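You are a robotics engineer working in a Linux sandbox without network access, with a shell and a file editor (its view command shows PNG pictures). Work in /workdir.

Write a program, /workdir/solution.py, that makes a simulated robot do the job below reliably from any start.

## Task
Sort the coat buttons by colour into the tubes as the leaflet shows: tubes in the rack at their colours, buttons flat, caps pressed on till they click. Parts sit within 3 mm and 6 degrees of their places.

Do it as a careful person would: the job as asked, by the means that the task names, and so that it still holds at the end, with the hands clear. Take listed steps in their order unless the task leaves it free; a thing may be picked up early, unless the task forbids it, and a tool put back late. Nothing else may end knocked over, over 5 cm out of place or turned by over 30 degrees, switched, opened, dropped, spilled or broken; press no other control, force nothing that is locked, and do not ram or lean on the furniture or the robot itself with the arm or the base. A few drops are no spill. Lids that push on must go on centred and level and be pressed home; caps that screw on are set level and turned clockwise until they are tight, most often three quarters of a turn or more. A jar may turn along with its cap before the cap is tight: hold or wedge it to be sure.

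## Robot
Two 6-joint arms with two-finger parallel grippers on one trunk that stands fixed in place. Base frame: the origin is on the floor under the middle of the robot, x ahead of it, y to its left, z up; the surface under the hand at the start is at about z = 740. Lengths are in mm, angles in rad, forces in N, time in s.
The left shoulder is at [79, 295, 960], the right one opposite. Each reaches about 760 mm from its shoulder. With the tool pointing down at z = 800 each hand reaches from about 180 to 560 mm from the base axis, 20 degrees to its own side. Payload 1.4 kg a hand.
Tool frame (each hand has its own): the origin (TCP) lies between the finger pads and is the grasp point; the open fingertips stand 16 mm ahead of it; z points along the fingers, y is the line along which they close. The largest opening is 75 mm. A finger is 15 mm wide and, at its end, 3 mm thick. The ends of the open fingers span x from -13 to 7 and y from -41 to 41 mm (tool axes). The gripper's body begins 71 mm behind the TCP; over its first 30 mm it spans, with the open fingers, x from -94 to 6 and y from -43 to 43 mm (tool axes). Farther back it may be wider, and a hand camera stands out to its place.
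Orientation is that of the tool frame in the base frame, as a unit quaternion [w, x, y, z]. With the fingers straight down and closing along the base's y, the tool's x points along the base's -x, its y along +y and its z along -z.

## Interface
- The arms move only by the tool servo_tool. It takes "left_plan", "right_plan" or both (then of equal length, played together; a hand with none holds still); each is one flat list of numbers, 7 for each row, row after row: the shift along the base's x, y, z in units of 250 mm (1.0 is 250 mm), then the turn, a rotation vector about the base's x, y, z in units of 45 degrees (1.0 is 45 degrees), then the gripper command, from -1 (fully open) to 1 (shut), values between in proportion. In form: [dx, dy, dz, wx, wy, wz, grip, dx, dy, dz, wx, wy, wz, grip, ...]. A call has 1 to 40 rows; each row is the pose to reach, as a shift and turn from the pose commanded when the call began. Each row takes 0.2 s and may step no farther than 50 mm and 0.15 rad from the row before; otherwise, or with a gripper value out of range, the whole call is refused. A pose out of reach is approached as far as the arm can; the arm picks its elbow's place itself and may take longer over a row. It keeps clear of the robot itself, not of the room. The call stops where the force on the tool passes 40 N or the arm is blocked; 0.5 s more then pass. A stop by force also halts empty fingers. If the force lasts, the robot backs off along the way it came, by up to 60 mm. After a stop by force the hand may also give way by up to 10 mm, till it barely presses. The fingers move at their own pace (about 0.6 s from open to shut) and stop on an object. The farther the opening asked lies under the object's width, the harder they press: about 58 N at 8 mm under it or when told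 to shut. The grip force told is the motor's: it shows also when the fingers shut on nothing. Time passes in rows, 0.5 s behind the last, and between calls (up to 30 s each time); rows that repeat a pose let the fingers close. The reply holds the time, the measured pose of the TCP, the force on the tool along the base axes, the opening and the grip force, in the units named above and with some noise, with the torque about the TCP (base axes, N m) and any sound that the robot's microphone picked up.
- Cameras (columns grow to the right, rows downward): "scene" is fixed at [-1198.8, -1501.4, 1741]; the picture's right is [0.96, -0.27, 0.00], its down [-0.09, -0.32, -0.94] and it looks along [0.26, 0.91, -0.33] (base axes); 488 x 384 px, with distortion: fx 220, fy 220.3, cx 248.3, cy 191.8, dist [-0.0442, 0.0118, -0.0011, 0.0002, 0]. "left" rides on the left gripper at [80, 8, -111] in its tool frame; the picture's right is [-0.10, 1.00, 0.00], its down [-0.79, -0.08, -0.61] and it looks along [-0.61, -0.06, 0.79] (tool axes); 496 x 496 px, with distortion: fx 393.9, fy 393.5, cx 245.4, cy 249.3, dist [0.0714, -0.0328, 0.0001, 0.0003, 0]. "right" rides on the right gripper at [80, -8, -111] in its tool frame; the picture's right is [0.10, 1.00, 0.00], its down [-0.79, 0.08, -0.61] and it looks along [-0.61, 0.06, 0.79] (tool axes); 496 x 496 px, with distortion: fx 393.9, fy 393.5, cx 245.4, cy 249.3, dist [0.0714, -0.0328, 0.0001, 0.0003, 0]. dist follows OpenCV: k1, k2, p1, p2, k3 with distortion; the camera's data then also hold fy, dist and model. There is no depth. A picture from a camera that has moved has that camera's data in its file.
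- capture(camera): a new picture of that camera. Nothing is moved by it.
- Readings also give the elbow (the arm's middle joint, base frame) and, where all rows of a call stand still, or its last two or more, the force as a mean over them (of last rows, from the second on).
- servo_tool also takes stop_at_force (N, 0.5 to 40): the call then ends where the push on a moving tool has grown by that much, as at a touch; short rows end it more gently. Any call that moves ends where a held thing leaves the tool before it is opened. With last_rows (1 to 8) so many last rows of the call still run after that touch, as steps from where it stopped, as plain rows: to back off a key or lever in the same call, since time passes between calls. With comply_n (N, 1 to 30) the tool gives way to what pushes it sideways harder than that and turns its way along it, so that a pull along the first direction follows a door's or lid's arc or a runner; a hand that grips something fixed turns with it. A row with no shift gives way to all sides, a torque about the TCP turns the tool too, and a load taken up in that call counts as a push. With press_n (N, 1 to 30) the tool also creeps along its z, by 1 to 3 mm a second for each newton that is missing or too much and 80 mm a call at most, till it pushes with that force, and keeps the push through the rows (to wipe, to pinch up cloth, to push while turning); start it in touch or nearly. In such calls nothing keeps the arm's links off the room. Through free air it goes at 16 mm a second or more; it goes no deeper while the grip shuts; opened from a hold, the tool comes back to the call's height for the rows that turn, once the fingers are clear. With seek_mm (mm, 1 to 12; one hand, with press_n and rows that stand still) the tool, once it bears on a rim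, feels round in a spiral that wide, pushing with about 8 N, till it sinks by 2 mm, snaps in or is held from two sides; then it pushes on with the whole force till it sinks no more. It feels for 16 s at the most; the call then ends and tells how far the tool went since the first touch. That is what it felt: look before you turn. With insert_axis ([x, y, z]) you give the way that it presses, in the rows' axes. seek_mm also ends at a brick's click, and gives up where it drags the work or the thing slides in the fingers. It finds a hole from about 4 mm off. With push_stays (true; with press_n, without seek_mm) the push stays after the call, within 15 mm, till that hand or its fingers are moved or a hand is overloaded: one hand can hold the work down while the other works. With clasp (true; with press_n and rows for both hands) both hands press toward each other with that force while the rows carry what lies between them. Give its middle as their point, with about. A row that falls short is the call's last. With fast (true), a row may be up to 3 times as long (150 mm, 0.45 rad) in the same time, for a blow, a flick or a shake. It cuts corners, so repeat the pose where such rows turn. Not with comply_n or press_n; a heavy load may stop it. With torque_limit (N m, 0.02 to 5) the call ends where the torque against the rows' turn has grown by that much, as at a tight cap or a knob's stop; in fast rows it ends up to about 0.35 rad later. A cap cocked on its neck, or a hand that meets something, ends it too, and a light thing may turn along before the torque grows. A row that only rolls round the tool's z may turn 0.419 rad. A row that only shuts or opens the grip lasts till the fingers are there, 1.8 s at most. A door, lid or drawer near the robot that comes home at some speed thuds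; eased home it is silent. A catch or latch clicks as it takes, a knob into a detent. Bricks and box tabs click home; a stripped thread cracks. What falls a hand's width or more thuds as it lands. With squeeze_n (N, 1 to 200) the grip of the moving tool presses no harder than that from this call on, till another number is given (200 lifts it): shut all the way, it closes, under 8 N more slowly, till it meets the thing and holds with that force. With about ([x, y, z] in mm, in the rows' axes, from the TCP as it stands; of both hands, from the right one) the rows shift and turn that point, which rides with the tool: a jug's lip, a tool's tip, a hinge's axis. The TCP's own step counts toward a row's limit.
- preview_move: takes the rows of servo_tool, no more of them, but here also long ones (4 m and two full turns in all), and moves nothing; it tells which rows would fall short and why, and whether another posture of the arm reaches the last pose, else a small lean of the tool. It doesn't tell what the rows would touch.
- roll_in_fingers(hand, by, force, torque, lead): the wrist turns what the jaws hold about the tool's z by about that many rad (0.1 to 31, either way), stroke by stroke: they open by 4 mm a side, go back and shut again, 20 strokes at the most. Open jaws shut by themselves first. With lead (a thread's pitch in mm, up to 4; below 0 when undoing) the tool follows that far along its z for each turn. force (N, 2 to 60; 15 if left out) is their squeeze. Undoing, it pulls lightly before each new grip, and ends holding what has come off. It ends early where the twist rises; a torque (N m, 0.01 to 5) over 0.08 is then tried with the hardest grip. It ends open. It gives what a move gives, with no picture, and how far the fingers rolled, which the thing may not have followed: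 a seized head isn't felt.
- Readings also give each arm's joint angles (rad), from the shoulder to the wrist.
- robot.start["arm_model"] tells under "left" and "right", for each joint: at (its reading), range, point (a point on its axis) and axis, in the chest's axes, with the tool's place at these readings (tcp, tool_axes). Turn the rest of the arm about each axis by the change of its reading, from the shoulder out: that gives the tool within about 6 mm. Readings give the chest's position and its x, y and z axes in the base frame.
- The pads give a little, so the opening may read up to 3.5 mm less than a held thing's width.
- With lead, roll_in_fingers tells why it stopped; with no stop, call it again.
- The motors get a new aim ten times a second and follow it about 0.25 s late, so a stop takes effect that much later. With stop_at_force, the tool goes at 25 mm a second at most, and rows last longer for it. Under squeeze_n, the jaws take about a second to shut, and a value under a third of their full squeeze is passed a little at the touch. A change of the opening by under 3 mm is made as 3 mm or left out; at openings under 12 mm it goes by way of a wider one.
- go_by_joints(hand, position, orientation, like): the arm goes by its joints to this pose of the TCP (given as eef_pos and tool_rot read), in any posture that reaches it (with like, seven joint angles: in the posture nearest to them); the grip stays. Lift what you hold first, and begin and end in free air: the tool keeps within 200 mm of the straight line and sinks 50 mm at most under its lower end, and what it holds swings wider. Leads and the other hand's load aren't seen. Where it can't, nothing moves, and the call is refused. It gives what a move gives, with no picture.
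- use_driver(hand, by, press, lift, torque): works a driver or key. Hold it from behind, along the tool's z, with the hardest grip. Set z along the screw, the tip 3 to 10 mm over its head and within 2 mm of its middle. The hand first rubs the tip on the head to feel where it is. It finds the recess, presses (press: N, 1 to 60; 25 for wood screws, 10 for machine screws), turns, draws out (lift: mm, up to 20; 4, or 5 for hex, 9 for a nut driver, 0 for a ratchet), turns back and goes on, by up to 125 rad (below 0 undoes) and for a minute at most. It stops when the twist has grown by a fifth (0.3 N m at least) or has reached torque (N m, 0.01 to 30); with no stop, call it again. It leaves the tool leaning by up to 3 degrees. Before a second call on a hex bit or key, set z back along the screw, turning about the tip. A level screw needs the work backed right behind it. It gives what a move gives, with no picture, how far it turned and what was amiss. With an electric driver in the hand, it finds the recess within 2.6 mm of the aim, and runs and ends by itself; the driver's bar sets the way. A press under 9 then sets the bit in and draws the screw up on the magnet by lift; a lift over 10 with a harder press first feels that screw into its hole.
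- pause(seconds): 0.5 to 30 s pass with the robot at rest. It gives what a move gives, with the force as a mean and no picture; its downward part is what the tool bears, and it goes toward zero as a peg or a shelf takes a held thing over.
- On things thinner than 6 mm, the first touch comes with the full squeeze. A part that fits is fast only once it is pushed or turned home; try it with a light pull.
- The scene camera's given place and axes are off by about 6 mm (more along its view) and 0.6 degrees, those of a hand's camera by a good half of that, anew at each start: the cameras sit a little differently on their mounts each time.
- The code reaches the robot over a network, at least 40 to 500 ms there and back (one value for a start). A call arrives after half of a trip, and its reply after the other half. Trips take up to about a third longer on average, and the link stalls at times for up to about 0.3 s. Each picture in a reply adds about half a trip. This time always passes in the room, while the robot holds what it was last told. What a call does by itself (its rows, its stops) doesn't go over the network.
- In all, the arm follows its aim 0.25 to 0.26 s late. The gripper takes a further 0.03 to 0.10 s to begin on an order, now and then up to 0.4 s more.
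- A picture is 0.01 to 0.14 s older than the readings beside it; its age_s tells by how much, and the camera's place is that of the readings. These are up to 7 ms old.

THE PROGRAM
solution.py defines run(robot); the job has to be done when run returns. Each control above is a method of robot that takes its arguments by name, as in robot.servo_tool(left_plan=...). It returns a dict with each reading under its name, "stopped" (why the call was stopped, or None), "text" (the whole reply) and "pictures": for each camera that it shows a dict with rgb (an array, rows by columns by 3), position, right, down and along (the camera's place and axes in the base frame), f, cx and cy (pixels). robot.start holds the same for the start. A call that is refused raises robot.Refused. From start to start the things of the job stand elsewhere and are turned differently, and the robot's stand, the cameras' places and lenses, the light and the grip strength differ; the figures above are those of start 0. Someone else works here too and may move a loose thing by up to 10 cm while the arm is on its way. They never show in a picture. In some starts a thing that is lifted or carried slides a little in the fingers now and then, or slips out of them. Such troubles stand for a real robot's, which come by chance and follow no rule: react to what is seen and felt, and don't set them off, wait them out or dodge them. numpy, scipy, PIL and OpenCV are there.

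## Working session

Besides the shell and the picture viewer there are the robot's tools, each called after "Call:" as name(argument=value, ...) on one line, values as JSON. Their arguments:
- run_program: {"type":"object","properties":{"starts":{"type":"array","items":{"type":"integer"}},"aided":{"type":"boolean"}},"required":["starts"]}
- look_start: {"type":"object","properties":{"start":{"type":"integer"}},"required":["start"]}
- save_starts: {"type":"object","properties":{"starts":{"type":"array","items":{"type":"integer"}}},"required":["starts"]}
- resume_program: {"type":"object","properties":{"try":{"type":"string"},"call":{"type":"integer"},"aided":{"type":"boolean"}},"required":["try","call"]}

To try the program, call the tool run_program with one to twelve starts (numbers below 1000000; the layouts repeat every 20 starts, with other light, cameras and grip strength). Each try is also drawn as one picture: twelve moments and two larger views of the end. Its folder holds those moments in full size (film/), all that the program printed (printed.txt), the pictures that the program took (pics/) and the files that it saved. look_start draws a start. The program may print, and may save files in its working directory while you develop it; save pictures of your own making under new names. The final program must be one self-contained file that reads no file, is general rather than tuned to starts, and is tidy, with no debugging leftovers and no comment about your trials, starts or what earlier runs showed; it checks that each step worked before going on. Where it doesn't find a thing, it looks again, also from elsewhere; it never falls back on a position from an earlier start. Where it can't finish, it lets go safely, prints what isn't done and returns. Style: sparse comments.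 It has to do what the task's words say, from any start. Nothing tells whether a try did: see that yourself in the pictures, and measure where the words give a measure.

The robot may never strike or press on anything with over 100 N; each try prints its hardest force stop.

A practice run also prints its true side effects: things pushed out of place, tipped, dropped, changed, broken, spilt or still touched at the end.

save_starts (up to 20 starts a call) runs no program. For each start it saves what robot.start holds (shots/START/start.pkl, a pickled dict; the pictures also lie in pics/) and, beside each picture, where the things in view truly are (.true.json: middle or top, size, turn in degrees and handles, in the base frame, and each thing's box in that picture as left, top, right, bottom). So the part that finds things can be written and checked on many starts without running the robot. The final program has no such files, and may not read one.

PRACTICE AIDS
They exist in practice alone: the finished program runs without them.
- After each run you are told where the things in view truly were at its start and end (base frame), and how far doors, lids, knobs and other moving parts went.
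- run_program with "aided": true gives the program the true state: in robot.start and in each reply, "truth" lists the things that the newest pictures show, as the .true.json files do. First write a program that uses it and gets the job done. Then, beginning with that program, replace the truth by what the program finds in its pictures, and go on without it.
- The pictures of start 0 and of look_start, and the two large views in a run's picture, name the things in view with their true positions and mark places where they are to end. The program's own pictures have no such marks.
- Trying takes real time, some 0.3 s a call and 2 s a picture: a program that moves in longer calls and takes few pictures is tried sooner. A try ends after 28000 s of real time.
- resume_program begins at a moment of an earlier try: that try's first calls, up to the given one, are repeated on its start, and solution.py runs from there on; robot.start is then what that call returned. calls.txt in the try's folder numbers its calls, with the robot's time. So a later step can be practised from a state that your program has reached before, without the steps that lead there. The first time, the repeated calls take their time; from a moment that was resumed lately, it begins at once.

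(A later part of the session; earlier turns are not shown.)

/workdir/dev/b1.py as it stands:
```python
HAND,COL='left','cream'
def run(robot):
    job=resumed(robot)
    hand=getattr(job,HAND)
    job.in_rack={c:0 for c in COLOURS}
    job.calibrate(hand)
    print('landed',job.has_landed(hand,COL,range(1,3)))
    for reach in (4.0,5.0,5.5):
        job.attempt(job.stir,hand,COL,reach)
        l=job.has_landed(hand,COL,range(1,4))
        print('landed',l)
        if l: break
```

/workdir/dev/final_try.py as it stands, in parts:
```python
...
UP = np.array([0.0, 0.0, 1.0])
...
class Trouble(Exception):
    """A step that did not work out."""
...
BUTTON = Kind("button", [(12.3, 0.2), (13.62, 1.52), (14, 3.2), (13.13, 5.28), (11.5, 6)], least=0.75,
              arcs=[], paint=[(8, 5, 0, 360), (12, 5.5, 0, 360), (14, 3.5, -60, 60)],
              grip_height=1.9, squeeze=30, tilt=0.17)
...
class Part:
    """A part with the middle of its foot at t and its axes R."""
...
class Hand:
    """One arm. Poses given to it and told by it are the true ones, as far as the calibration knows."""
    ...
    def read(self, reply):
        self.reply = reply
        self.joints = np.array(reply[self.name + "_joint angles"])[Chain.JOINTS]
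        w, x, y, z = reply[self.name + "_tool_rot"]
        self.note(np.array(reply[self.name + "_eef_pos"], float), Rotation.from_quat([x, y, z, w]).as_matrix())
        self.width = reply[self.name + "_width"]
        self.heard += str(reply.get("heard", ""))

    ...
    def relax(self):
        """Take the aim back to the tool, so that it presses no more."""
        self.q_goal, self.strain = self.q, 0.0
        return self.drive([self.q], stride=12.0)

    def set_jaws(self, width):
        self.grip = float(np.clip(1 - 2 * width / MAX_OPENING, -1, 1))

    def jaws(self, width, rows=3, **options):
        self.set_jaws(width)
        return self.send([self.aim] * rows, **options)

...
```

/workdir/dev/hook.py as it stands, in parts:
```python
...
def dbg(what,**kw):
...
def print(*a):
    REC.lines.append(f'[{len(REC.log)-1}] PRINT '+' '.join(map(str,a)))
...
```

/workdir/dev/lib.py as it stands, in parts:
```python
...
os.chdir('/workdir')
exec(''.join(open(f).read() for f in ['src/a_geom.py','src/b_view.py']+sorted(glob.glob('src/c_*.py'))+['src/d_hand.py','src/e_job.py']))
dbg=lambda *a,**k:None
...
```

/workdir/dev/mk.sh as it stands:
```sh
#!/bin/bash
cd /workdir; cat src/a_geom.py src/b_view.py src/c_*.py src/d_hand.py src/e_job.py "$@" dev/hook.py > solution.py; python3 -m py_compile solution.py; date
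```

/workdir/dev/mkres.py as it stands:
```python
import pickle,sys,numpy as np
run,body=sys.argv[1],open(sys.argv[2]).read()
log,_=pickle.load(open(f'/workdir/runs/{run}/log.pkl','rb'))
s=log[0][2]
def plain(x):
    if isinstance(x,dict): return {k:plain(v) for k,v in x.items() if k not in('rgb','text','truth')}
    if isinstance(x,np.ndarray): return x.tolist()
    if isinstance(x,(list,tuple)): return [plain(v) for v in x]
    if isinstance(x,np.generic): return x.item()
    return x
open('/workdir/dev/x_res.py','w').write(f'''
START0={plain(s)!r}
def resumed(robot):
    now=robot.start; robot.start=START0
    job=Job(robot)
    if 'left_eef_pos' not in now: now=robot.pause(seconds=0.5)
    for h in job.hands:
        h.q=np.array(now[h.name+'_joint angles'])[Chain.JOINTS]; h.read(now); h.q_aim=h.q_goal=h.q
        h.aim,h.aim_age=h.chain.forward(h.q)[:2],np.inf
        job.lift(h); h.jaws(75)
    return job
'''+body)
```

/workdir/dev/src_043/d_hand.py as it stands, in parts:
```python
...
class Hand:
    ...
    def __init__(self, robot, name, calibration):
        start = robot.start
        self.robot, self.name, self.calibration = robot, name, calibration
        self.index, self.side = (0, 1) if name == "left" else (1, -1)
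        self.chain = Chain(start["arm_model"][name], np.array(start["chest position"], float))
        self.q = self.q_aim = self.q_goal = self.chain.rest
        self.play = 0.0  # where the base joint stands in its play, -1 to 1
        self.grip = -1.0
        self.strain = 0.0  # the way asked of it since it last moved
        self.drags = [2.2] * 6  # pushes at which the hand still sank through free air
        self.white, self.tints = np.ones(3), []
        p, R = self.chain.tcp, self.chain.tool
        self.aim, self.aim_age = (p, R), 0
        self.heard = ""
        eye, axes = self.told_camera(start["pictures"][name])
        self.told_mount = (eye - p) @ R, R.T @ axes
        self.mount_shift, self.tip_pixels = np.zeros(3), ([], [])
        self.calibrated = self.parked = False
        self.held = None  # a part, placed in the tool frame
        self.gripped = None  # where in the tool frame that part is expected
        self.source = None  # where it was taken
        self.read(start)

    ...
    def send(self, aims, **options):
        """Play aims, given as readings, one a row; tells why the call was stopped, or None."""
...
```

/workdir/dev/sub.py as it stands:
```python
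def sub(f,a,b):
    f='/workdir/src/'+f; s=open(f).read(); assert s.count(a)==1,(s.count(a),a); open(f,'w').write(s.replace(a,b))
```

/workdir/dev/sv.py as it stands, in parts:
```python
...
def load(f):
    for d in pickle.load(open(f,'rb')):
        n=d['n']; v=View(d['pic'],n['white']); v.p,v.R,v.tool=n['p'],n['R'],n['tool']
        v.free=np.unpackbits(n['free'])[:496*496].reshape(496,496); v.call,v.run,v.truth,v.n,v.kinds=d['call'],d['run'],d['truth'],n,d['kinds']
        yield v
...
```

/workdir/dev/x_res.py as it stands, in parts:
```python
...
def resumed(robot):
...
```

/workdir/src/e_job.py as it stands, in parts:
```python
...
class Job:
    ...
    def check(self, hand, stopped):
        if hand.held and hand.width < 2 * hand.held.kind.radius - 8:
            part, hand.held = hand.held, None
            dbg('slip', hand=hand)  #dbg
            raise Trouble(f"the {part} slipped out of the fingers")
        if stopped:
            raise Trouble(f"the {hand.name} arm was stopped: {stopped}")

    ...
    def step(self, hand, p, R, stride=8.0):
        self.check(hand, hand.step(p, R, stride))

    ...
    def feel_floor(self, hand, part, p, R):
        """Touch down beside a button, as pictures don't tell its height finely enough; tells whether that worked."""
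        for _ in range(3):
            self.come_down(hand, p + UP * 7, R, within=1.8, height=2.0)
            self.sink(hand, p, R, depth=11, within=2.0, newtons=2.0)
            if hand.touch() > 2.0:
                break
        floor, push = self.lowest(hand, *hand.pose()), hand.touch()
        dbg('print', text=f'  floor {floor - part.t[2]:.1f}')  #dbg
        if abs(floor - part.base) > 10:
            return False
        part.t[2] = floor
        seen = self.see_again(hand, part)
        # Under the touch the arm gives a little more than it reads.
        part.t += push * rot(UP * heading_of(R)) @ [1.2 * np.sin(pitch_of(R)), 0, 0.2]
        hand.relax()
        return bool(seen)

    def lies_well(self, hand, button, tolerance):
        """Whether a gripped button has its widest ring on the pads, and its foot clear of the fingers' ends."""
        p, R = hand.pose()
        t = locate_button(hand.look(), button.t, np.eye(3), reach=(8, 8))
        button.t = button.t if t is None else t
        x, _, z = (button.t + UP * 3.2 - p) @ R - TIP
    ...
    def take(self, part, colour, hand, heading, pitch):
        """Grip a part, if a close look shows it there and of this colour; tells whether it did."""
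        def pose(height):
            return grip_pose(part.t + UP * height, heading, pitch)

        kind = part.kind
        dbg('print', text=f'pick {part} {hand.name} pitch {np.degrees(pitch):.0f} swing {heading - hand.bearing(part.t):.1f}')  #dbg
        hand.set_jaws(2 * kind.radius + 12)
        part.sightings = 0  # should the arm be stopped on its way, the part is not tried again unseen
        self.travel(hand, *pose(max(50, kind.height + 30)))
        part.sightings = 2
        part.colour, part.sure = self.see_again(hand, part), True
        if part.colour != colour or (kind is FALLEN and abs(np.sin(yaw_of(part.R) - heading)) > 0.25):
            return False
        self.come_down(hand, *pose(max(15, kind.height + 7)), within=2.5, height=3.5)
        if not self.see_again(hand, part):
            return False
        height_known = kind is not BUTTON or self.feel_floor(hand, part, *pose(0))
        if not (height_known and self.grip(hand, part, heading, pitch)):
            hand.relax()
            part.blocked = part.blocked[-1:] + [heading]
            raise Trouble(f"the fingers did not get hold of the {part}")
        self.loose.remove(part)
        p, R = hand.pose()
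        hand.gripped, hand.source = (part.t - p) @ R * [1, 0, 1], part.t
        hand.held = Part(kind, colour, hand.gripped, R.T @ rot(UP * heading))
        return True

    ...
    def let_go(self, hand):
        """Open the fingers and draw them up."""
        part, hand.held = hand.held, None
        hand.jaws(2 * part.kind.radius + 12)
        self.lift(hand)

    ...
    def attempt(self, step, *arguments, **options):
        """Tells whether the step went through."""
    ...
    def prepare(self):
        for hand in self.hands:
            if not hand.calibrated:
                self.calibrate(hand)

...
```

View /workdir/dev/m0.png

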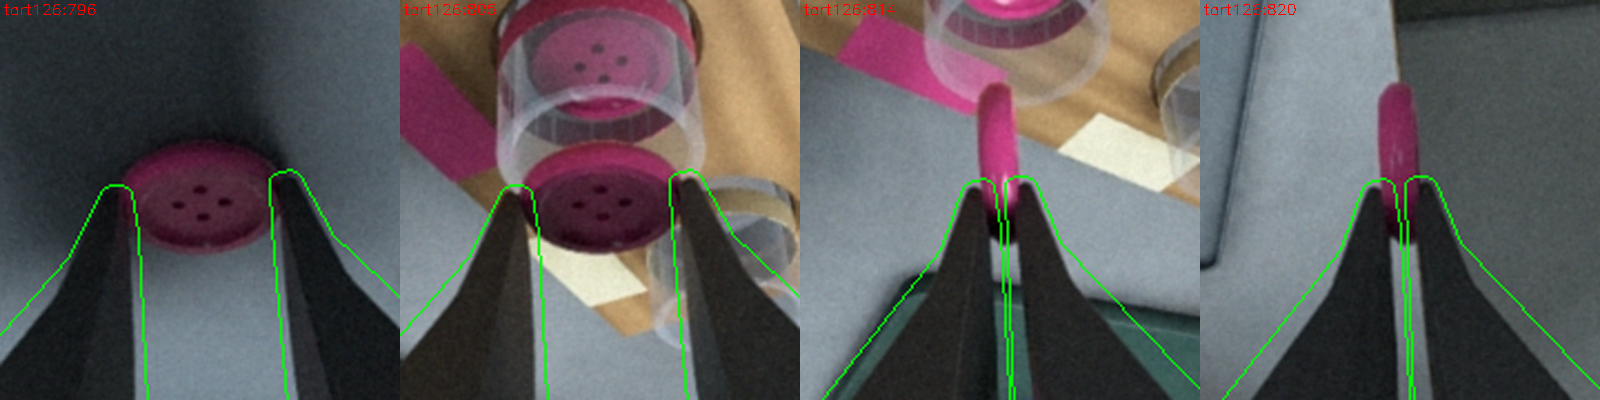

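```bash
cd /workdir; python3 - <<'E'
import sys; sys.path.insert(0,'dev')
from sub import sub
sub('e_job.py','''        if hand.held and hand.width < 2 * hand.held.kind.radius - 8:
            part, hand.held = hand.held, None
            dbg('slip', hand=hand)  #dbg
''','''        if hand.held and hand.width < 0.72 * hand.span:
            hand.send([hand.aim] * 3)
            part, hand.span = hand.held, hand.width
            dbg('slip', hand=hand)  #dbg
            if part.kind is BUTTON and hand.width > BUTTON.height / 2.5:
                part.t = hand.gripped - 16 * part.R[:, 2]
                raise Trouble(f"the {part} has turned on its edge in the fingers")
            hand.held = None
''')
sub('e_job.py','''        hand.gripped, hand.source = (part.t - p) @ R * [1, 0, 1], part.t
''','''        hand.gripped, hand.span, hand.source = (part.t - p) @ R * [1, 0, 1], hand.width, part.t
''')
sub('d_hand.py','''        self.source = None  # where it was taken
''','''        self.span = None  # the opening with which it is held
        self.source = None  # where it was taken
''')
E
for d in runs/02[3-9]_* runs/03[0-4]_* runs/04[23]_*; do grep -A1 "SLIP" $d/dbg.txt | grep -v "^--" | paste - - | sed "s|^|${d:5} |" | cut -c1-150; done; ls -d runs/02[3-9]_* runs/03[0-4]_* runs/04[23]_* | wc -l
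```

```text
025_start33 [84] SLIP at [ 312.3 -268.7  869.8]	[84] PRINT Trouble: the yellow tube slipped out of the fingers
027_start23 [371] SLIP at [350.7 196.0 791.1]	[371] PRINT Trouble: the blue button slipped out of the fingers
028_start34 [825] SLIP at [282.7 254.9 795.6]	[825] PRINT Trouble: the cream button slipped out of the fingers
028_start38 [406] SLIP at [548.5 -20.9 810.4]	[406] PRINT Trouble: the blue button slipped out of the fingers
028_start38 [1012] SLIP at [ 445.7 -101.1  811.0]	[1012] PRINT Trouble: the pink button slipped out of the fingers
028_start38 [1123] SLIP at [525.3 104.6 798.5]	[1123] PRINT Trouble: the pink button slipped out of the fingers
033_start33 [701] SLIP at [405.6 170.6 849.6]	[705]   count 3 [48.8  0.8] attempt 1
033_start45 [697] SLIP at [457.9 -84.4 797.7]	[702]   count 1 [ 0.0 31.4] attempt 1
034_start57 [491] SLIP at [419.5 384.4 847.7]	[495]   count 3 [28.7 -0.1] attempt 1
043_start100 [163] SLIP at [469.3 -53.5 882.2]	[163] PRINT Trouble: the yellow tube slipped out of the fingers
043_start100 [822] SLIP at [520.4 -15.4 806.9]	[822] PRINT Trouble: the pink button slipped out of the fingers
043_start126 [809] SLIP at [ 420.4 -107.9  805.1]	[809] PRINT Trouble: the pink button slipped out of the fingers
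76
```

```bash
cd /workdir; grep "mount" runs/043_start126/dbg.txt; python3 - <<'E'
import pickle,numpy as np,re
log,notes=pickle.load(open('runs/043_start126/log.pkl','rb'))
n=[n for n in notes if n['call']==805 and 'free' in n][0]
m=[np.array(x.split(),float).tolist() for x in re.findall(r'mount \[(.*?)\]',open('runs/043_start126/dbg.txt').read())]
open('dev/b1.py','w').write(f'''
def run(robot):
    Hand.jaws0=Hand.jaws
    Hand.jaws=lambda s,w,**k: (s.set_jaws(0) if s.name=='left' else s.set_jaws(75))
    Hand.rows0=Hand.rows
    def rows(s,aims):
        if s.name=='left' and s.width<10 and not hasattr(s,'free'): s.grip=1.0
        return s.rows0(aims)
    Hand.rows=rows
    job=resumed(robot); Hand.jaws=Hand.jaws0
    h=job.hands[0]; h.mount_shift=np.array({m[0]})
    job.in_rack=dict(blue=3,yellow=3,pink=2,cream=0)
    job.prepare(); h.free=True
    h.gripped=np.array({n['held'][2].tolist()}); h.held=Part(BUTTON,'pink',h.gripped,np.array({n['held'][3].tolist()})); h.span=26.4; h.source=np.array([400,177,744.])
    job.attempt(job.check,h,None)
    for _ in range(3):
        if job.attempt(job.take_step,job.put_button,'pink'): break
''')
E
python3 dev/mkres.py 043_start126 dev/b1.py; dev/mk.sh dev/x_res.py
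```

```text
[13] mount [ 5.6 -2.0  1.5] miss 0.00 n [4, 6]
[38] mount [ 2.3 -4.3  2.7] miss 0.08 n [3, 4]
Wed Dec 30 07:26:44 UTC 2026
```

Call:
resume_program(try="043_start126", call=810, aided=true)

```text
start 126: the program ran to its end; ended at 1163 s after 232 calls; force stops 0; side effects: none; picture: runs/044_start126/film.png
truly, at the start (base frame, mm): tube rack middle [380.0, -101.0, 752.0], turned -27.0 degrees; blue-banded tube middle [564.0, -367.0, 763.0], turned -106.0 degrees; coat button middle [395.0, 235.0, 747.0], turned -55.0 degrees; coat button middle [460.0, 156.0, 747.0], turned -106.0 degrees; coat button middle [305.0, 151.0, 747.0], turned -107.0 degrees; yellow-banded tube middle [425.0, -328.0, 763.0], turned -106.0 degrees; coat button middle [350.0, 192.0, 747.0], turned -68.0 degrees; coat button middle [416.0, 110.0, 747.0], turned -27.0 degrees; pink-banded tube middle [633.0, -386.0, 763.0], turned -106.0 degrees; coat button middle [345.0, 255.0, 747.0], turned -53.0 degrees; coat button middle [405.0, 175.0, 747.0], turned -64.0 degrees; coat button middle [467.0, 94.0, 747.0], turned -65.0 degrees; cream-banded tube middle [495.0, -347.0, 763.0], turned -106.0 degrees; coat button middle [454.0, 217.0, 747.0], turned -88.0 degrees; coat button middle [360.0, 128.0, 747.0], turned -109.0 degrees; tube cap middle [476.0, -416.0, 751.0], turned -106.0 degrees
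truly, at the end (base frame, mm): tube rack middle [380.0, -101.0, 752.0], turned -27.0 degrees; blue-banded tube middle [294.0, -51.0, 771.0], turned -54.0 degrees; coat button middle [294.0, -52.0, 771.0], turned -135.0 degrees; yellow-banded tube middle [353.0, -81.0, 771.0], turned -66.0 degrees; coat button middle [353.0, -82.0, 759.0], turned -104.0 degrees; coat button middle [353.0, -80.0, 771.0], turned -101.0 degrees; coat button middle [354.0, -82.0, 765.0], turned -53.0 degrees; pink-banded tube middle [411.0, -110.0, 771.0], turned -70.0 degrees; coat button middle [310.0, 46.0, 754.0], turned 135.0 degrees; coat button middle [412.0, -111.0, 765.0], turned -89.0 degrees; cream-banded tube middle [471.0, -141.0, 771.0], turned -80.0 degrees; coat button middle [365.0, 126.0, 747.0], turned -109.0 degrees; tube cap middle [476.0, -416.0, 751.0], turned -106.0 degrees; tube cap middle [614.0, -454.0, 751.0], turned -106.0 degrees; tube cap middle [545.0, -435.0, 751.0], turned -106.0 degrees; coat button tray middle [413.0, 171.0, 746.0], turned -111.0 degrees
```

```bash
cd /workdir; cut -c1-200 runs/044_start126/dbg.txt; python3 - <<'E'
import pickle
log,notes=pickle.load(open('runs/044_start126/log.pkl','rb'))
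last=None
for i,(n,kw,o) in enumerate(log):
    for t in o.get('truth') or []:
        if t['name']=='coat button' and abs(t['centre'][0]-310)<40 and abs(t['centre'][1]-46)<40:
            s=(t['centre'],t['tilt'],t['yaw'])
            if s!=last: print(i,s)
            last=s
E
```

```text
[8]   rack n 395 share 0.83 dt [378.1 -96.9   2.2] dr [ -0.2   0.9 -28.4]
[29] mount [ 1.9 -4.2  3.4] miss 0.14 n [3, 3]
[33]   rack n 522 share 0.86 dt [-12.6 -14.5  -1.5] dr [-1.6  2.7 -2.9]
[35]   rack n 237 share 1.00 dt [ 1.2  2.9 -1.3] dr [ 0.9  0.6 -0.0]
[43] SLIP at [199.2 454.3 983.3]
[43] PRINT Trouble: the pink button has turned on its edge in the fingers
[61]     sink 12.7 9.8 7.9 5.3 3.7 2.4 0.9 0.9 0.8 0.7 | xy [-0.2 -0.6] worst [0.4 0.6] N 4.9
[68] pick pink button right pitch 0 swing 0.0
[71]   holes 0.07
[71]   see pink button GONE
[98] loose crb4 373 136, crb8 465 226
[123] loose crb6 375 135, crb8 465 226
[123] PRINT Trouble: no loose pink button is to be seen within reach
[149] loose crb4 372 136, crb8 465 226
[175] loose crb6 375 135, crb8 465 226
[175] PRINT Trouble: no loose pink button is to be seen within reach
[201] loose crb4 372 136, crb8 465 226
[227] loose crb5 373 136, crb8 465 226, pib1 322 49
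[229] pick pink button right pitch 0 swing 0.0
[232]   holes 0.08
[232]   see pink button GONE
[232] PRINT Trouble: no loose pink button is to be seen within reach
5 ([332.0, 78.0, 996.0], 89, 144.0)
6 ([333.0, 78.0, 996.0], 89, 144.0)
46 ([273.0, 59.0, 989.0], 90, 153.0)
49 ([307.0, 46.0, 846.0], 89, 138.0)
50 ([311.0, 46.0, 789.0], 88, 138.0)
51 ([311.0, 47.0, 772.0], 89, 138.0)
52 ([311.0, 47.0, 765.0], 89, 138.0)
53 ([310.0, 48.0, 762.0], 89, 138.0)
54 ([311.0, 47.0, 761.0], 89, 138.0)
55 ([310.0, 46.0, 758.0], 89, 137.0)
56 ([311.0, 46.0, 757.0], 89, 137.0)
57 ([311.0, 46.0, 755.0], 89, 137.0)
58 ([310.0, 46.0, 754.0], 89, 137.0)
63 ([310.0, 46.0, 754.0], 90, 135.0)
```

```bash
cd /workdir; python3 - <<'E'
import sys; sys.path.insert(0,'dev')
from sub import sub
sub('e_job.py','''        hand.relax()
        self.let_go(hand)
        return spot + miss * [1, 1, 0]
''','''        hand.relax()
        if hand.span < 2 * BUTTON.height:  # a button held on its edge would stay so: push it over
            hand.jaws(20)
            self.step(hand, hand.pose()[0] + 20 * R[:, 1] - 2 * UP, R)
            miss += 17 * R[:, 1]
        self.let_go(hand)
        return spot + miss * [1, 1, 0]
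''')
E
dev/mk.sh dev/x_res.py
```

```text
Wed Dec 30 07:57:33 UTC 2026
```

Call:
resume_program(try="043_start126", call=810, aided=true)

```text
start 126: the program ran to its end; ended at 1002 s after 120 calls; force stops 0; side effects: none; picture: runs/045_start126/film.png
truly, at the start (base frame, mm): tube rack middle [380.0, -101.0, 752.0], turned -27.0 degrees; blue-banded tube middle [564.0, -367.0, 763.0], turned -106.0 degrees; coat button middle [395.0, 235.0, 747.0], turned -55.0 degrees; coat button middle [460.0, 156.0, 747.0], turned -106.0 degrees; coat button middle [305.0, 151.0, 747.0], turned -107.0 degrees; yellow-banded tube middle [425.0, -328.0, 763.0], turned -106.0 degrees; coat button middle [350.0, 192.0, 747.0], turned -68.0 degrees; coat button middle [416.0, 110.0, 747.0], turned -27.0 degrees; pink-banded tube middle [633.0, -386.0, 763.0], turned -106.0 degrees; coat button middle [345.0, 255.0, 747.0], turned -53.0 degrees; coat button middle [405.0, 175.0, 747.0], turned -64.0 degrees; coat button middle [467.0, 94.0, 747.0], turned -65.0 degrees; cream-banded tube middle [495.0, -347.0, 763.0], turned -106.0 degrees; coat button middle [454.0, 217.0, 747.0], turned -88.0 degrees; coat button middle [360.0, 128.0, 747.0], turned -109.0 degrees; tube cap middle [476.0, -416.0, 751.0], turned -106.0 degrees
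truly, at the end (base frame, mm): tube rack middle [380.0, -101.0, 752.0], turned -27.0 degrees; blue-banded tube middle [294.0, -51.0, 771.0], turned -54.0 degrees; coat button middle [294.0, -52.0, 765.0], turned -102.0 degrees; coat button middle [294.0, -52.0, 771.0], turned -135.0 degrees; coat button middle [294.0, -51.0, 759.0], turned -134.0 degrees; yellow-banded tube middle [353.0, -81.0, 771.0], turned -66.0 degrees; coat button middle [353.0, -82.0, 759.0], turned -104.0 degrees; coat button middle [353.0, -80.0, 771.0], turned -101.0 degrees; coat button middle [354.0, -82.0, 765.0], turned -53.0 degrees; pink-banded tube middle [411.0, -110.0, 771.0], turned -70.0 degrees; coat button middle [412.0, -111.0, 759.0], turned -176.0 degrees; coat button middle [411.0, -111.0, 771.0], turned 50.0 degrees; coat button middle [412.0, -110.0, 765.0], turned -90.0 degrees; cream-banded tube middle [471.0, -141.0, 771.0], turned -80.0 degrees; coat button middle [460.0, 215.0, 747.0], turned -88.0 degrees; coat button middle [365.0, 126.0, 747.0], turned -109.0 degrees
```

```bash
cd /workdir; python3 dev/final.py; cp -r src dev/src_046; python3 -m py_compile solution.py; python3 -m pyflakes solution.py 2>/dev/null; grep -n "#" solution.py | cut -c1-150; tail -25 solution.py; cp solution.py dev/final_046.py
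```

```text
once: ['__str__']
attrs never read: set()
lines 1744 long []
14:COLOURS = ("blue", "yellow", "pink", "cream")  # the leaflet's order, also along the rack
19:CARRY_Z = 835.0  # aimed at this height, a load clears capped tubes though the arm sags
20:STAND_X, STAND_Z = 172.0, 852.0  # front edge of the beam that carries the arms
26:TIP = np.array([6.0, 0.0, 16.0])  # the fingertips' corner on the camera's side, tool frame
374:        self.tilt = tilt  # how far off level it may be put in its place
454:        self.base = t[2]  # the height of what it is taken to stand on
455:        self.sure = False  # from afar, yellow and cream look alike
457:        self.blocked = []  # headings in which the fingers did not get down to it
603:    # joint zeros, joint gains, sag, base play, tool shift, camera turn, stand tilt and height
664:    SLACK = np.array([1.6, 6, 5, 4, 2.4, 2.8]) / 1000  # a joint moves only once its aim leads by more
665:    STIFFNESS = np.array([80, 80, 80, 10, 10, 10]) * 1000.0  # N mm / rad
675:        self.play = 0.0  # where the base joint stands in its play, -1 to 1
677:        self.strain = 0.0  # the way asked of it since it last moved
678:        self.drags = [2.2] * 6  # pushes at which the hand still sank through free air
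687:        self.held = None  # a part, placed in the tool frame
688:        self.gripped = None  # where in the tool frame that part is expected
689:        self.span = None  # the opening with which it is held
690:        self.source = None  # where it was taken
928:    # x, y to the hand's own side, z, heading and pitch of the poses from which the table is looked over
934:    BACK, FORWARD = -0.28, 0.74  # pitches between which a lying tube is tipped past its balance
941:        self.in_rack = {}  # colour: how many buttons its tube holds
946:    # The rack
1029:    # Moving about
1129:    # Loose parts
1201:    # Taking a part
1288:        # Under the touch the arm gives a little more than it reads.
1325:        part.sightings = 0  # should the arm be stopped on its way, the part is not tried again unseen
1367:    # Setting a part down
1444:        # Leaning fingers that come to rest on a tube's rim slide ahead on it.
1479:        if hand.span < 2 * BUTTON.height:  # a button held on its edge would stay so: push it over
1504:    # A tube that has fallen over
1551:    # The steps

    def take_step(self, step, colour):
        self.empty_hands()
        step(colour)

    def report(self):
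        missing = [f"the {c} tube is not in the rack" for c in COLOURS if c not in self.in_rack]
        missing += [f"the {c} tube has {self.in_rack.get(c, 0)} of its {n} buttons" for c, n in BUTTON_COUNT.items()
                    if self.in_rack.get(c, 0) != n]
        missing += [f"the {c} cap has not clicked" for c in COLOURS if c not in self.clicked]
        print("Not done: " + "; ".join(missing + self.doubts) if missing or self.doubts else "Done.")

    def run(self):
        ready = any(self.attempt(self.prepare) for _ in range(3))
        for patience in (5, 7):
            while ready and self.open_steps(patience):
                step = self.open_steps(patience)[0]
                self.failures[step] = 0 if self.attempt(self.take_step, *step) else self.failures[step] + 1
        self.attempt(self.empty_hands)
        self.attempt(self.look_over, self.hands[0], 300, 130, 1020, -0.6, 0.15)
        self.report()


def run(robot):
    Job(robot).run()
```

Call:
run_program(starts=[500,501,502,503,504,505,506,507,508,509])

```text
start 500: the program ran to its end; ended at 1504 s after 1271 calls; force stops 0; side effects: none; picture: runs/046_start500/film.png
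truly, at the start (base frame, mm): tube rack middle [520.0, 23.0, 752.0], turned -86.0 degrees; coat button middle [419.0, 356.0, 747.0], turned -37.0 degrees; coat button middle [505.0, 300.0, 747.0], turned -88.0 degrees; coat button middle [359.0, 248.0, 747.0], turned -89.0 degrees; yellow-banded tube middle [374.0, -247.0, 763.0], turned -91.0 degrees; coat button middle [389.0, 301.0, 747.0], turned -50.0 degrees; coat button middle [477.0, 243.0, 747.0], turned -10.0 degrees; pink-banded tube middle [590.0, -252.0, 763.0], turned -91.0 degrees; coat button middle [365.0, 359.0, 747.0], turned -36.0 degrees; coat button middle [446.0, 302.0, 747.0], turned -46.0 degrees; coat button middle [530.0, 243.0, 747.0], turned -47.0 degrees; cream-banded tube middle [446.0, -249.0, 763.0], turned -91.0 degrees; coat button middle [481.0, 357.0, 747.0], turned -70.0 degrees; coat button middle [418.0, 243.0, 747.0], turned -91.0 degrees; tube cap middle [444.0, -320.0, 751.0], turned -91.0 degrees; tube cap middle [588.0, -323.0, 751.0], turned -91.0 degrees
truly, at the end (base frame, mm): tube rack middle [521.0, 23.0, 752.0], turned -86.0 degrees; blue-banded tube middle [519.0, 122.0, 771.0], turned -15.0 degrees; coat button middle [520.0, 121.0, 765.0], turned -100.0 degrees; yellow-banded tube middle [525.0, 56.0, 771.0], turned -64.0 degrees; coat button middle [525.0, 57.0, 771.0], turned -85.0 degrees; coat button middle [524.0, 57.0, 759.0], turned -100.0 degrees; coat button middle [524.0, 55.0, 765.0], turned -28.0 degrees; pink-banded tube middle [530.0, -9.0, 771.0], turned -61.0 degrees; coat button middle [529.0, -8.0, 765.0], turned -98.0 degrees; tube cap middle [519.0, 122.0, 788.0], turned -7.0 degrees; tube cap middle [525.0, 56.0, 788.0], turned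 -50.0 degrees; tube cap middle [530.0, -9.0, 788.0], turned -54.0 degrees; tube cap middle [535.0, -75.0, 788.0], turned -63.0 degrees; coat button tray middle [450.0, 301.0, 746.0], turned -92.0 degrees; tube tray middle [481.0, -285.0, 746.0], turned -91.0 degrees
Done.

start 501: the program ran to its end; ended at 1154 s after 1065 calls; force stops 0; side effects: none; picture: runs/046_start501/film.png
truly, at the start (base frame, mm): tube rack middle [380.0, 105.0, 752.0], turned 67.0 degrees; blue-banded tube middle [462.0, -172.0, 763.0], turned -108.0 degrees; coat button middle [357.0, 449.0, 747.0], turned -33.0 degrees; coat button middle [447.0, 399.0, 747.0], turned -84.0 degrees; coat button middle [305.0, 337.0, 747.0], turned -85.0 degrees; yellow-banded tube middle [325.0, -128.0, 763.0], turned -108.0 degrees; coat button middle [332.0, 392.0, 747.0], turned -46.0 degrees; coat button middle [424.0, 340.0, 747.0], turned -5.0 degrees; pink-banded tube middle [530.0, -194.0, 763.0], turned -108.0 degrees; coat button middle [303.0, 448.0, 747.0], turned -31.0 degrees; coat button middle [388.0, 397.0, 747.0], turned -42.0 degrees; coat button middle [477.0, 345.0, 747.0], turned -43.0 degrees; cream-banded tube middle [393.0, -150.0, 763.0], turned -108.0 degrees; coat button middle [419.0, 454.0, 747.0], turned -66.0 degrees; coat button middle [365.0, 336.0, 747.0], turned -87.0 degrees; tube cap middle [372.0, -218.0, 751.0], turned -108.0 degrees
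truly, at the end (base frame, mm): tube rack middle [380.0, 106.0, 752.0], turned 67.0 degrees; blue-banded tube middle [336.0, 17.0, 771.0], turned -74.0 degrees; yellow-banded tube middle [361.0, 77.0, 771.0], turned -89.0 degrees; pink-banded tube middle [387.0, 138.0, 771.0], turned -63.0 degrees; cream-banded tube middle [413.0, 200.0, 771.0], turned -70.0 degrees; tube cap middle [336.0, 17.0, 788.0], turned -72.0 degrees; tube cap middle [361.0, 77.0, 788.0], turned -60.0 degrees; tube cap middle [387.0, 138.0, 788.0], turned -94.0 degrees; tube cap middle [413.0, 200.0, 788.0], turned -23.0 degrees; leaflet middle [646.0, 173.0, 873.0], turned -90.0 degrees; coat button tray middle [390.0, 396.0, 746.0], turned -88.0 degrees; tube tray middle [417.0, -195.0, 746.0], turned -108.0 degrees
Done.

start 502: the program ran to its end; ended at 1581 s after 1351 calls; force stops 0; side effects: none; picture: runs/046_start502/film.png
truly, at the start (base frame, mm): tube rack middle [507.0, 105.0, 752.0], turned -24.0 degrees; blue-banded tube middle [557.0, -127.0, 763.0], turned -73.0 degrees; coat button middle [432.0, 399.0, 747.0], turned -5.0 degrees; coat button middle [535.0, 397.0, 747.0], turned -56.0 degrees; coat button middle [438.0, 276.0, 747.0], turned -57.0 degrees; yellow-banded tube middle [419.0, -169.0, 763.0], turned -73.0 degrees; coat button middle [436.0, 337.0, 747.0], turned -18.0 degrees; coat button middle [541.0, 334.0, 747.0], turned 22.0 degrees; pink-banded tube middle [626.0, -106.0, 763.0], turned -73.0 degrees; coat button middle [384.0, 373.0, 747.0], turned -4.0 degrees; coat button middle [484.0, 368.0, 747.0], turned -14.0 degrees; coat button middle [586.0, 362.0, 747.0], turned -16.0 degrees; cream-banded tube middle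 [488.0, -148.0, 763.0], turned -73.0 degrees; coat button middle [484.0, 432.0, 747.0], turned -38.0 degrees; coat button middle [491.0, 303.0, 747.0], turned -59.0 degrees; tube cap middle [440.0, -237.0, 751.0], turned -73.0 degrees
truly, at the end (base frame, mm): tube rack middle [508.0, 104.0, 752.0], turned -23.0 degrees; blue-banded tube middle [420.0, 149.0, 771.0], turned -40.0 degrees; yellow-banded tube middle [480.0, 123.0, 771.0], turned -24.0 degrees; coat button middle [481.0, 124.0, 765.0], turned -48.0 degrees; pink-banded tube middle [541.0, 96.0, 771.0], turned -53.0 degrees; coat button middle [542.0, 97.0, 765.0], turned -60.0 degrees; cream-banded tube middle [602.0, 70.0, 771.0], turned -50.0 degrees; coat button middle [603.0, 70.0, 765.0], turned -73.0 degrees; tube cap middle [420.0, 149.0, 788.0], turned -31.0 degrees; tube cap middle [480.0, 123.0, 788.0], turned -40.0 degrees; tube cap middle [541.0, 96.0, 788.0], turned -12.0 degrees; tube cap middle [602.0, 70.0, 788.0], turned -15.0 degrees; coat button tray middle [491.0, 367.0, 746.0], turned -61.0 degrees
Done.

start 503: the program ran to its end; ended at 1253 s after 1164 calls; force stops 0; side effects: none; picture: runs/046_start503/film.png
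truly, at the start (base frame, mm): tube rack middle [326.0, -89.0, 752.0], turned 161.0 degrees; blue-banded tube middle [466.0, -366.0, 763.0], turned -100.0 degrees; coat button middle [358.0, 197.0, 747.0], turned -37.0 degrees; coat button middle [444.0, 141.0, 747.0], turned -88.0 degrees; coat button middle [298.0, 89.0, 747.0], turned -89.0 degrees; yellow-banded tube middle [324.0, -340.0, 763.0], turned -100.0 degrees; coat button middle [478.0, 197.0, 747.0], turned -46.0 degrees; coat button middle [416.0, 83.0, 747.0], turned -10.0 degrees; pink-banded tube middle [537.0, -379.0, 763.0], turned -100.0 degrees; coat button middle [385.0, 143.0, 747.0], turned -46.0 degrees; coat button middle [469.0, 84.0, 747.0], turned -48.0 degrees; cream-banded tube middle [395.0, -353.0, 763.0], turned -100.0 degrees; coat button middle [420.0, 197.0, 747.0], turned -70.0 degrees; coat button middle [357.0, 84.0, 747.0], turned -91.0 degrees; tube cap middle [382.0, -423.0, 751.0], turned -100.0 degrees; tube cap middle [524.0, -449.0, 751.0], turned -100.0 degrees
truly, at the end (base frame, mm): tube rack middle [326.0, -90.0, 752.0], turned 161.0 degrees; blue-banded tube middle [418.0, -129.0, 771.0], turned -64.0 degrees; coat button middle [419.0, -127.0, 765.0], turned -62.0 degrees; coat button middle [419.0, -129.0, 771.0], turned -115.0 degrees; yellow-banded tube middle [356.0, -106.0, 771.0], turned -59.0 degrees; coat button middle [355.0, -105.0, 765.0], turned -85.0 degrees; coat button middle [357.0, -105.0, 759.0], turned -20.0 degrees; pink-banded tube middle [293.0, -84.0, 771.0], turned -45.0 degrees; coat button middle [293.0, -83.0, 771.0], turned -80.0 degrees; coat button middle [293.0, -83.0, 765.0], turned -90.0 degrees; cream-banded tube middle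 [230.0, -63.0, 771.0], turned -36.0 degrees; coat button middle [231.0, -64.0, 765.0], turned -113.0 degrees; tube cap middle [418.0, -129.0, 788.0], turned -54.0 degrees; tube cap middle [356.0, -106.0, 788.0], turned -49.0 degrees; tube cap middle [293.0, -84.0, 788.0], turned -34.0 degrees; tube cap middle [230.0, -63.0, 788.0], turned -26.0 degrees
Done.

start 504: the program ran to its end; ended at 1177 s after 1239 calls; force stops 0; side effects: none; picture: runs/046_start504/film.png
truly, at the start (base frame, mm): tube rack middle [430.0, -36.0, 752.0], turned -120.0 degrees; blue-banded tube middle [555.0, -299.0, 763.0], turned -96.0 degrees; coat button middle [326.0, 304.0, 747.0], turned -29.0 degrees; coat button middle [420.0, 261.0, 747.0], turned -80.0 degrees; coat button middle [283.0, 188.0, 747.0], turned -81.0 degrees; yellow-banded tube middle [411.0, -285.0, 763.0], turned -96.0 degrees; coat button middle [445.0, 322.0, 747.0], turned -37.0 degrees; coat button middle [305.0, 246.0, 747.0], turned -42.0 degrees; coat button middle [401.0, 201.0, 747.0], turned -1.0 degrees; coat button middle [273.0, 299.0, 747.0], turned -27.0 degrees; coat button middle [361.0, 255.0, 747.0], turned -37.0 degrees; coat button middle [453.0, 209.0, 747.0], turned -39.0 degrees; cream-banded tube middle [483.0, -292.0, 763.0], turned -96.0 degrees; coat button middle [388.0, 314.0, 747.0], turned -61.0 degrees; coat button middle [342.0, 192.0, 747.0], turned -83.0 degrees; tube cap middle [476.0, -362.0, 751.0], turned -96.0 degrees
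truly, at the end (base frame, mm): tube rack middle [430.0, -36.0, 752.0], turned -120.0 degrees; blue-banded tube middle [484.0, 47.0, 771.0], turned -59.0 degrees; coat button middle [485.0, 47.0, 765.0], turned -106.0 degrees; yellow-banded tube middle [452.0, -10.0, 771.0], turned -65.0 degrees; coat button middle [452.0, -9.0, 765.0], turned -26.0 degrees; pink-banded tube middle [420.0, -68.0, 771.0], turned -63.0 degrees; coat button middle [421.0, -67.0, 765.0], turned -107.0 degrees; cream-banded tube middle [387.0, -125.0, 771.0], turned -70.0 degrees; coat button middle [387.0, -124.0, 765.0], turned -113.0 degrees; tube cap middle [484.0, 47.0, 788.0], turned -48.0 degrees; tube cap middle [452.0, -10.0, 788.0], turned -50.0 degrees; tube cap middle [420.0, -68.0, 788.0], turned -54.0 degrees; tube cap middle [387.0, -125.0, 788.0], turned -60.0 degrees; coat button tray middle [364.0, 253.0, 746.0], turned -84.0 degrees; tube tray middle [515.0, -331.0, 746.0], turned -96.0 degrees; leaflet middle [695.0, 19.0, 873.0], turned -90.0 degrees
Done.

start 505: the program ran to its end; ended at 1414 s after 1076 calls; force stops 0; side effects: none; picture: runs/046_start505/film.png
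truly, at the start (base frame, mm): tube rack middle [437.0, 3.0, 752.0], turned -81.0 degrees; blue-banded tube middle [393.0, -263.0, 763.0], turned -107.0 degrees; coat button middle [339.0, 329.0, 747.0], turned -29.0 degrees; coat button middle [432.0, 286.0, 747.0], turned -80.0 degrees; coat button middle [294.0, 214.0, 747.0], turned -81.0 degrees; yellow-banded tube middle [255.0, -220.0, 763.0], turned -107.0 degrees; coat button middle [457.0, 346.0, 747.0], turned -38.0 degrees; coat button middle [317.0, 271.0, 747.0], turned -42.0 degrees; coat button middle [412.0, 225.0, 747.0], turned -2.0 degrees; pink-banded tube middle [461.0, -284.0, 763.0], turned -107.0 degrees; coat button middle [285.0, 325.0, 747.0], turned -28.0 degrees; coat button middle [373.0, 279.0, 747.0], turned -38.0 degrees; coat button middle [465.0, 233.0, 747.0], turned -40.0 degrees; cream-banded tube middle [324.0, -241.0, 763.0], turned -107.0 degrees; coat button middle [400.0, 338.0, 747.0], turned -62.0 degrees; coat button middle [353.0, 217.0, 747.0], turned -83.0 degrees
truly, at the end (base frame, mm): tube rack middle [437.0, 3.0, 752.0], turned -81.0 degrees; blue-banded tube middle [427.0, 101.0, 771.0], turned -66.0 degrees; coat button middle [426.0, 102.0, 759.0], turned -107.0 degrees; coat button middle [426.0, 101.0, 765.0], turned -84.0 degrees; yellow-banded tube middle [438.0, 36.0, 771.0], turned -140.0 degrees; coat button middle [439.0, 35.0, 765.0], turned -41.0 degrees; pink-banded tube middle [449.0, -29.0, 771.0], turned -73.0 degrees; coat button middle [449.0, -28.0, 771.0], turned -95.0 degrees; coat button middle [448.0, -30.0, 765.0], turned -72.0 degrees; coat button middle [448.0, -28.0, 759.0], turned -72.0 degrees; cream-banded tube middle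 [459.0, -95.0, 771.0], turned -82.0 degrees; coat button middle [459.0, -94.0, 759.0], turned 167.0 degrees; coat button middle [460.0, -94.0, 765.0], turned -101.0 degrees; tube cap middle [427.0, 101.0, 788.0], turned -92.0 degrees; tube cap middle [438.0, 36.0, 788.0], turned -59.0 degrees; tube cap middle [449.0, -29.0, 788.0], turned -163.0 degrees
Trouble: the pink button slipped out of the fingers
Trouble: the fingers did not get hold of the cream button
Done.

start 506: the program ran to its end; ended at 1044 s after 1130 calls; force stops 0; side effects: none; picture: runs/046_start506/film.png
truly, at the start (base frame, mm): tube rack middle [380.0, -101.0, 752.0], turned -27.0 degrees; blue-banded tube middle [564.0, -367.0, 763.0], turned -106.0 degrees; coat button middle [395.0, 235.0, 747.0], turned -55.0 degrees; coat button middle [460.0, 156.0, 747.0], turned -106.0 degrees; coat button middle [305.0, 151.0, 747.0], turned -107.0 degrees; yellow-banded tube middle [425.0, -328.0, 763.0], turned -106.0 degrees; coat button middle [509.0, 199.0, 747.0], turned -63.0 degrees; coat button middle [350.0, 192.0, 747.0], turned -68.0 degrees; coat button middle [416.0, 110.0, 747.0], turned -27.0 degrees; pink-banded tube middle [633.0, -386.0, 763.0], turned -106.0 degrees; coat button middle [345.0, 255.0, 747.0], turned -53.0 degrees; coat button middle [405.0, 175.0, 747.0], turned -64.0 degrees; coat button middle [467.0, 94.0, 747.0], turned -65.0 degrees; cream-banded tube middle [495.0, -347.0, 763.0], turned -106.0 degrees; coat button middle [454.0, 217.0, 747.0], turned -88.0 degrees; coat button middle [360.0, 128.0, 747.0], turned -109.0 degrees
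truly, at the end (base frame, mm): tube rack middle [380.0, -101.0, 752.0], turned -27.0 degrees; blue-banded tube middle [294.0, -50.0, 771.0], turned -53.0 degrees; coat button middle [293.0, -50.0, 765.0], turned -98.0 degrees; yellow-banded tube middle [353.0, -80.0, 771.0], turned -65.0 degrees; coat button middle [354.0, -79.0, 759.0], turned -108.0 degrees; coat button middle [354.0, -79.0, 765.0], turned -99.0 degrees; pink-banded tube middle [412.0, -110.0, 771.0], turned -70.0 degrees; tube cap middle [294.0, -50.0, 788.0], turned -45.0 degrees; tube cap middle [353.0, -80.0, 788.0], turned -55.0 degrees; tube cap middle [412.0, -110.0, 788.0], turned -63.0 degrees; coat button tray middle [413.0, 172.0, 746.0], turned -110.0 degrees; tube tray middle [520.0, -392.0, 746.0], turned -106.0 degrees
Done.

start 507: the program ran to its end; ended at 1420 s after 1066 calls; force stops 0; side effects: none; picture: runs/046_start507/film.png
truly, at the start (base frame, mm): tube rack middle [359.0, 63.0, 752.0], turned 49.0 degrees; blue-banded tube middle [396.0, -165.0, 763.0], turned -91.0 degrees; coat button middle [348.0, 392.0, 747.0], turned -40.0 degrees; coat button middle [431.0, 332.0, 747.0], turned -91.0 degrees; coat button middle [283.0, 286.0, 747.0], turned -91.0 degrees; coat button middle [467.0, 387.0, 747.0], turned -48.0 degrees; coat button middle [316.0, 338.0, 747.0], turned -53.0 degrees; coat button middle [401.0, 276.0, 747.0], turned -12.0 degrees; pink-banded tube middle [468.0, -166.0, 763.0], turned -91.0 degrees; coat button middle [294.0, 397.0, 747.0], turned -38.0 degrees; coat button middle [373.0, 337.0, 747.0], turned -48.0 degrees; coat button middle [454.0, 274.0, 747.0], turned -50.0 degrees; cream-banded tube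 middle [324.0, -163.0, 763.0], turned -91.0 degrees; coat button middle [410.0, 390.0, 747.0], turned -72.0 degrees; coat button middle [342.0, 279.0, 747.0], turned -94.0 degrees; tube cap middle [323.0, -234.0, 751.0], turned -91.0 degrees
truly, at the end (base frame, mm): tube rack middle [358.0, 63.0, 752.0], turned 49.0 degrees; blue-banded tube middle [288.0, -8.0, 771.0], turned -59.0 degrees; yellow-banded tube middle [332.0, 42.0, 771.0], turned -76.0 degrees; pink-banded tube middle [375.0, 92.0, 771.0], turned -54.0 degrees; cream-banded tube middle [419.0, 142.0, 771.0], turned -53.0 degrees; tube cap middle [288.0, -8.0, 788.0], turned -52.0 degrees; tube cap middle [332.0, 42.0, 788.0], turned -48.0 degrees; tube cap middle [375.0, 92.0, 788.0], turned -110.0 degrees; tube cap middle [419.0, 142.0, 788.0], turned -50.0 degrees; coat button tray middle [374.0, 336.0, 746.0], turned -95.0 degrees; leaflet middle [642.0, 90.0, 873.0], turned -90.0 degrees; tube tray middle [360.0, -200.0, 746.0], turned -91.0 degrees
Done.

start 508: the program ran to its end; ended at 1217 s after 1133 calls; force stops 0; side effects: none; picture: runs/046_start508/film.png
truly, at the start (base frame, mm): tube rack middle [345.0, 8.0, 752.0], turned 170.0 degrees; blue-banded tube middle [466.0, -174.0, 763.0], turned -82.0 degrees; coat button middle [323.0, 337.0, 747.0], turned -37.0 degrees; coat button middle [410.0, 281.0, 747.0], turned -88.0 degrees; yellow-banded tube middle [324.0, -194.0, 763.0], turned -82.0 degrees; coat button middle [443.0, 338.0, 747.0], turned -45.0 degrees; coat button middle [294.0, 282.0, 747.0], turned -50.0 degrees; coat button middle [382.0, 224.0, 747.0], turned -9.0 degrees; pink-banded tube middle [538.0, -163.0, 763.0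], turned -82.0 degrees; coat button middle [351.0, 283.0, 747.0], turned -46.0 degrees; coat button middle [435.0, 225.0, 747.0], turned -47.0 degrees; cream-banded tube middle [395.0, -184.0, 763.0], turned -82.0 degrees; coat button middle [385.0, 338.0, 747.0], turned -70.0 degrees; coat button middle [323.0, 224.0, 747.0], turned -91.0 degrees; tube cap middle [405.0, -254.0, 751.0], turned -82.0 degrees; tube cap middle [548.0, -234.0, 751.0], turned -82.0 degrees
truly, at the end (base frame, mm): tube rack middle [345.0, 8.0, 752.0], turned 170.0 degrees; blue-banded tube middle [441.0, -15.0, 771.0], turned -63.0 degrees; yellow-banded tube middle [376.0, -4.0, 771.0], turned -61.0 degrees; coat button middle [376.0, -5.0, 765.0], turned -106.0 degrees; pink-banded tube middle [311.0, 7.0, 771.0], turned -49.0 degrees; cream-banded tube middle [246.0, 19.0, 771.0], turned -44.0 degrees; tube cap middle [441.0, -15.0, 788.0], turned -53.0 degrees; tube cap middle [376.0, -4.0, 788.0], turned -46.0 degrees; tube cap middle [311.0, 7.0, 788.0], turned -39.0 degrees; tube cap middle [246.0, 19.0, 788.0], turned -31.0 degrees; coat button tray middle [352.0, 282.0, 746.0], turned -92.0 degrees; leaflet middle [627.0, 114.0, 873.0], turned -90.0 degrees; tube tray middle [436.0, -214.0, 746.0], turned -82.0 degrees
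Done.

start 509: the program ran to its end; ended at 1242 s after 1130 calls; force stops 0; side effects: none; picture: runs/046_start509/film.png
truly, at the start (base frame, mm): tube rack middle [411.0, -43.0, 752.0], turned 168.0 degrees; blue-banded tube middle [423.0, -247.0, 763.0], turned -75.0 degrees; coat button middle [391.0, 248.0, 747.0], turned -35.0 degrees; coat button middle [478.0, 195.0, 747.0], turned -87.0 degrees; coat button middle [334.0, 139.0, 747.0], turned -87.0 degrees; yellow-banded tube middle [284.0, -284.0, 763.0], turned -75.0 degrees; coat button middle [510.0, 252.0, 747.0], turned -44.0 degrees; coat button middle [363.0, 192.0, 747.0], turned -49.0 degrees; coat button middle [452.0, 137.0, 747.0], turned -8.0 degrees; pink-banded tube middle [492.0, -229.0, 763.0], turned -75.0 degrees; coat button middle [337.0, 250.0, 747.0], turned -34.0 degrees; coat button middle [419.0, 195.0, 747.0], turned -44.0 degrees; coat button middle [505.0, 139.0, 747.0], turned -46.0 degrees; cream-banded tube middle [353.0, -266.0, 763.0], turned -75.0 degrees; coat button middle [452.0, 251.0, 747.0], turned -68.0 degrees; coat button middle [393.0, 135.0, 747.0], turned -89.0 degrees
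truly, at the end (base frame, mm): tube rack middle [411.0, -43.0, 752.0], turned 168.0 degrees; blue-banded tube middle [506.0, -70.0, 771.0], turned -50.0 degrees; coat button middle [507.0, -71.0, 771.0], turned -67.0 degrees; coat button middle [505.0, -70.0, 765.0], turned -110.0 degrees; coat button middle [505.0, -70.0, 759.0], turned -117.0 degrees; yellow-banded tube middle [442.0, -57.0, 771.0], turned -44.0 degrees; coat button middle [442.0, -57.0, 765.0], turned -78.0 degrees; pink-banded tube middle [377.0, -42.0, 771.0], turned -44.0 degrees; coat button middle [378.0, -42.0, 765.0], turned -81.0 degrees; cream-banded tube middle [313.0, -28.0, 771.0], turned -32.0 degrees; coat button middle [312.0, -27.0, 759.0], turned -113.0 degrees; coat button middle [312.0, -29.0, 765.0], turned -116.0 degrees; tube cap middle [506.0, -70.0, 788.0], turned -40.0 degrees; tube cap middle [442.0, -57.0, 788.0], turned -42.0 degrees; tube cap middle [377.0, -42.0, 788.0], turned -21.0 degrees; tube cap middle [313.0, -28.0, 788.0], turned -24.0 degrees
Done.
```

```bash
cd /workdir; cmp solution.py dev/final_046.py && echo same; ls runs/046_start500 runs/046_start500/film; cat runs/046_start505/printed.txt; tail -3 runs/046_start500/calls.txt; cat runs/046_start500/pics/$(ls runs/046_start500/pics | grep json | sort -n | tail -1) | head -c 700; cat > dev/ends.py <<'E'
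import sys,glob,cv2,numpy as np,os
ims=[]
for d in sorted(glob.glob(f'/workdir/runs/{sys.argv[1]}_start*')):
    f=max(glob.glob(d+'/pics/*.png'),key=lambda f:int(os.path.basename(f).split('_')[0]))
    im=cv2.imread(f)[:330]; im=cv2.resize(im,(400,266),interpolation=cv2.INTER_AREA); cv2.putText(im,d[-3:],(3,16),0,.6,(0,0,255),2); ims.append(im)
ims+=[np.zeros_like(ims[0])]*(-len(ims)%4)
cv2.imwrite('/workdir/dev/m0.png',np.vstack([np.hstack(ims[i:i+4]) for i in range(0,len(ims),4)]))
E
python3 dev/ends.py 046
```

```text
same
runs/046_start500:
calls.txt
film
film.png
pics
printed.txt
solution.py

runs/046_start500/film:
00_0s.png
01_51s.png
02_87s.png
03_154s.png
04_240s.png
05_367s.png
06_504s.png
07_694s.png
08_854s.png
09_1050s.png
10_1228s.png
11_1504s.png
Trouble: the pink button slipped out of the fingers
Trouble: the fingers did not get hold of the cream button
Done.
1269 1500.0 s servo_tool
1270 1503.9 s servo_tool
1271 1504.1 s capture
{"position": [225.1, 193.9, 1115.0], "right": [0.6452, 0.7641, 0.0053], "down": [0.5205, -0.4445, 0.7291], "along": [0.5595, -0.4675, -0.6844], "f": 393.9, "cx": 245.4, "cy": 249.3, "fy": 393.5, "dist": [0.0714, -0.0328, 0.0001, 0.0003, 0], "model": "radial", "age_s": 0.046}
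```

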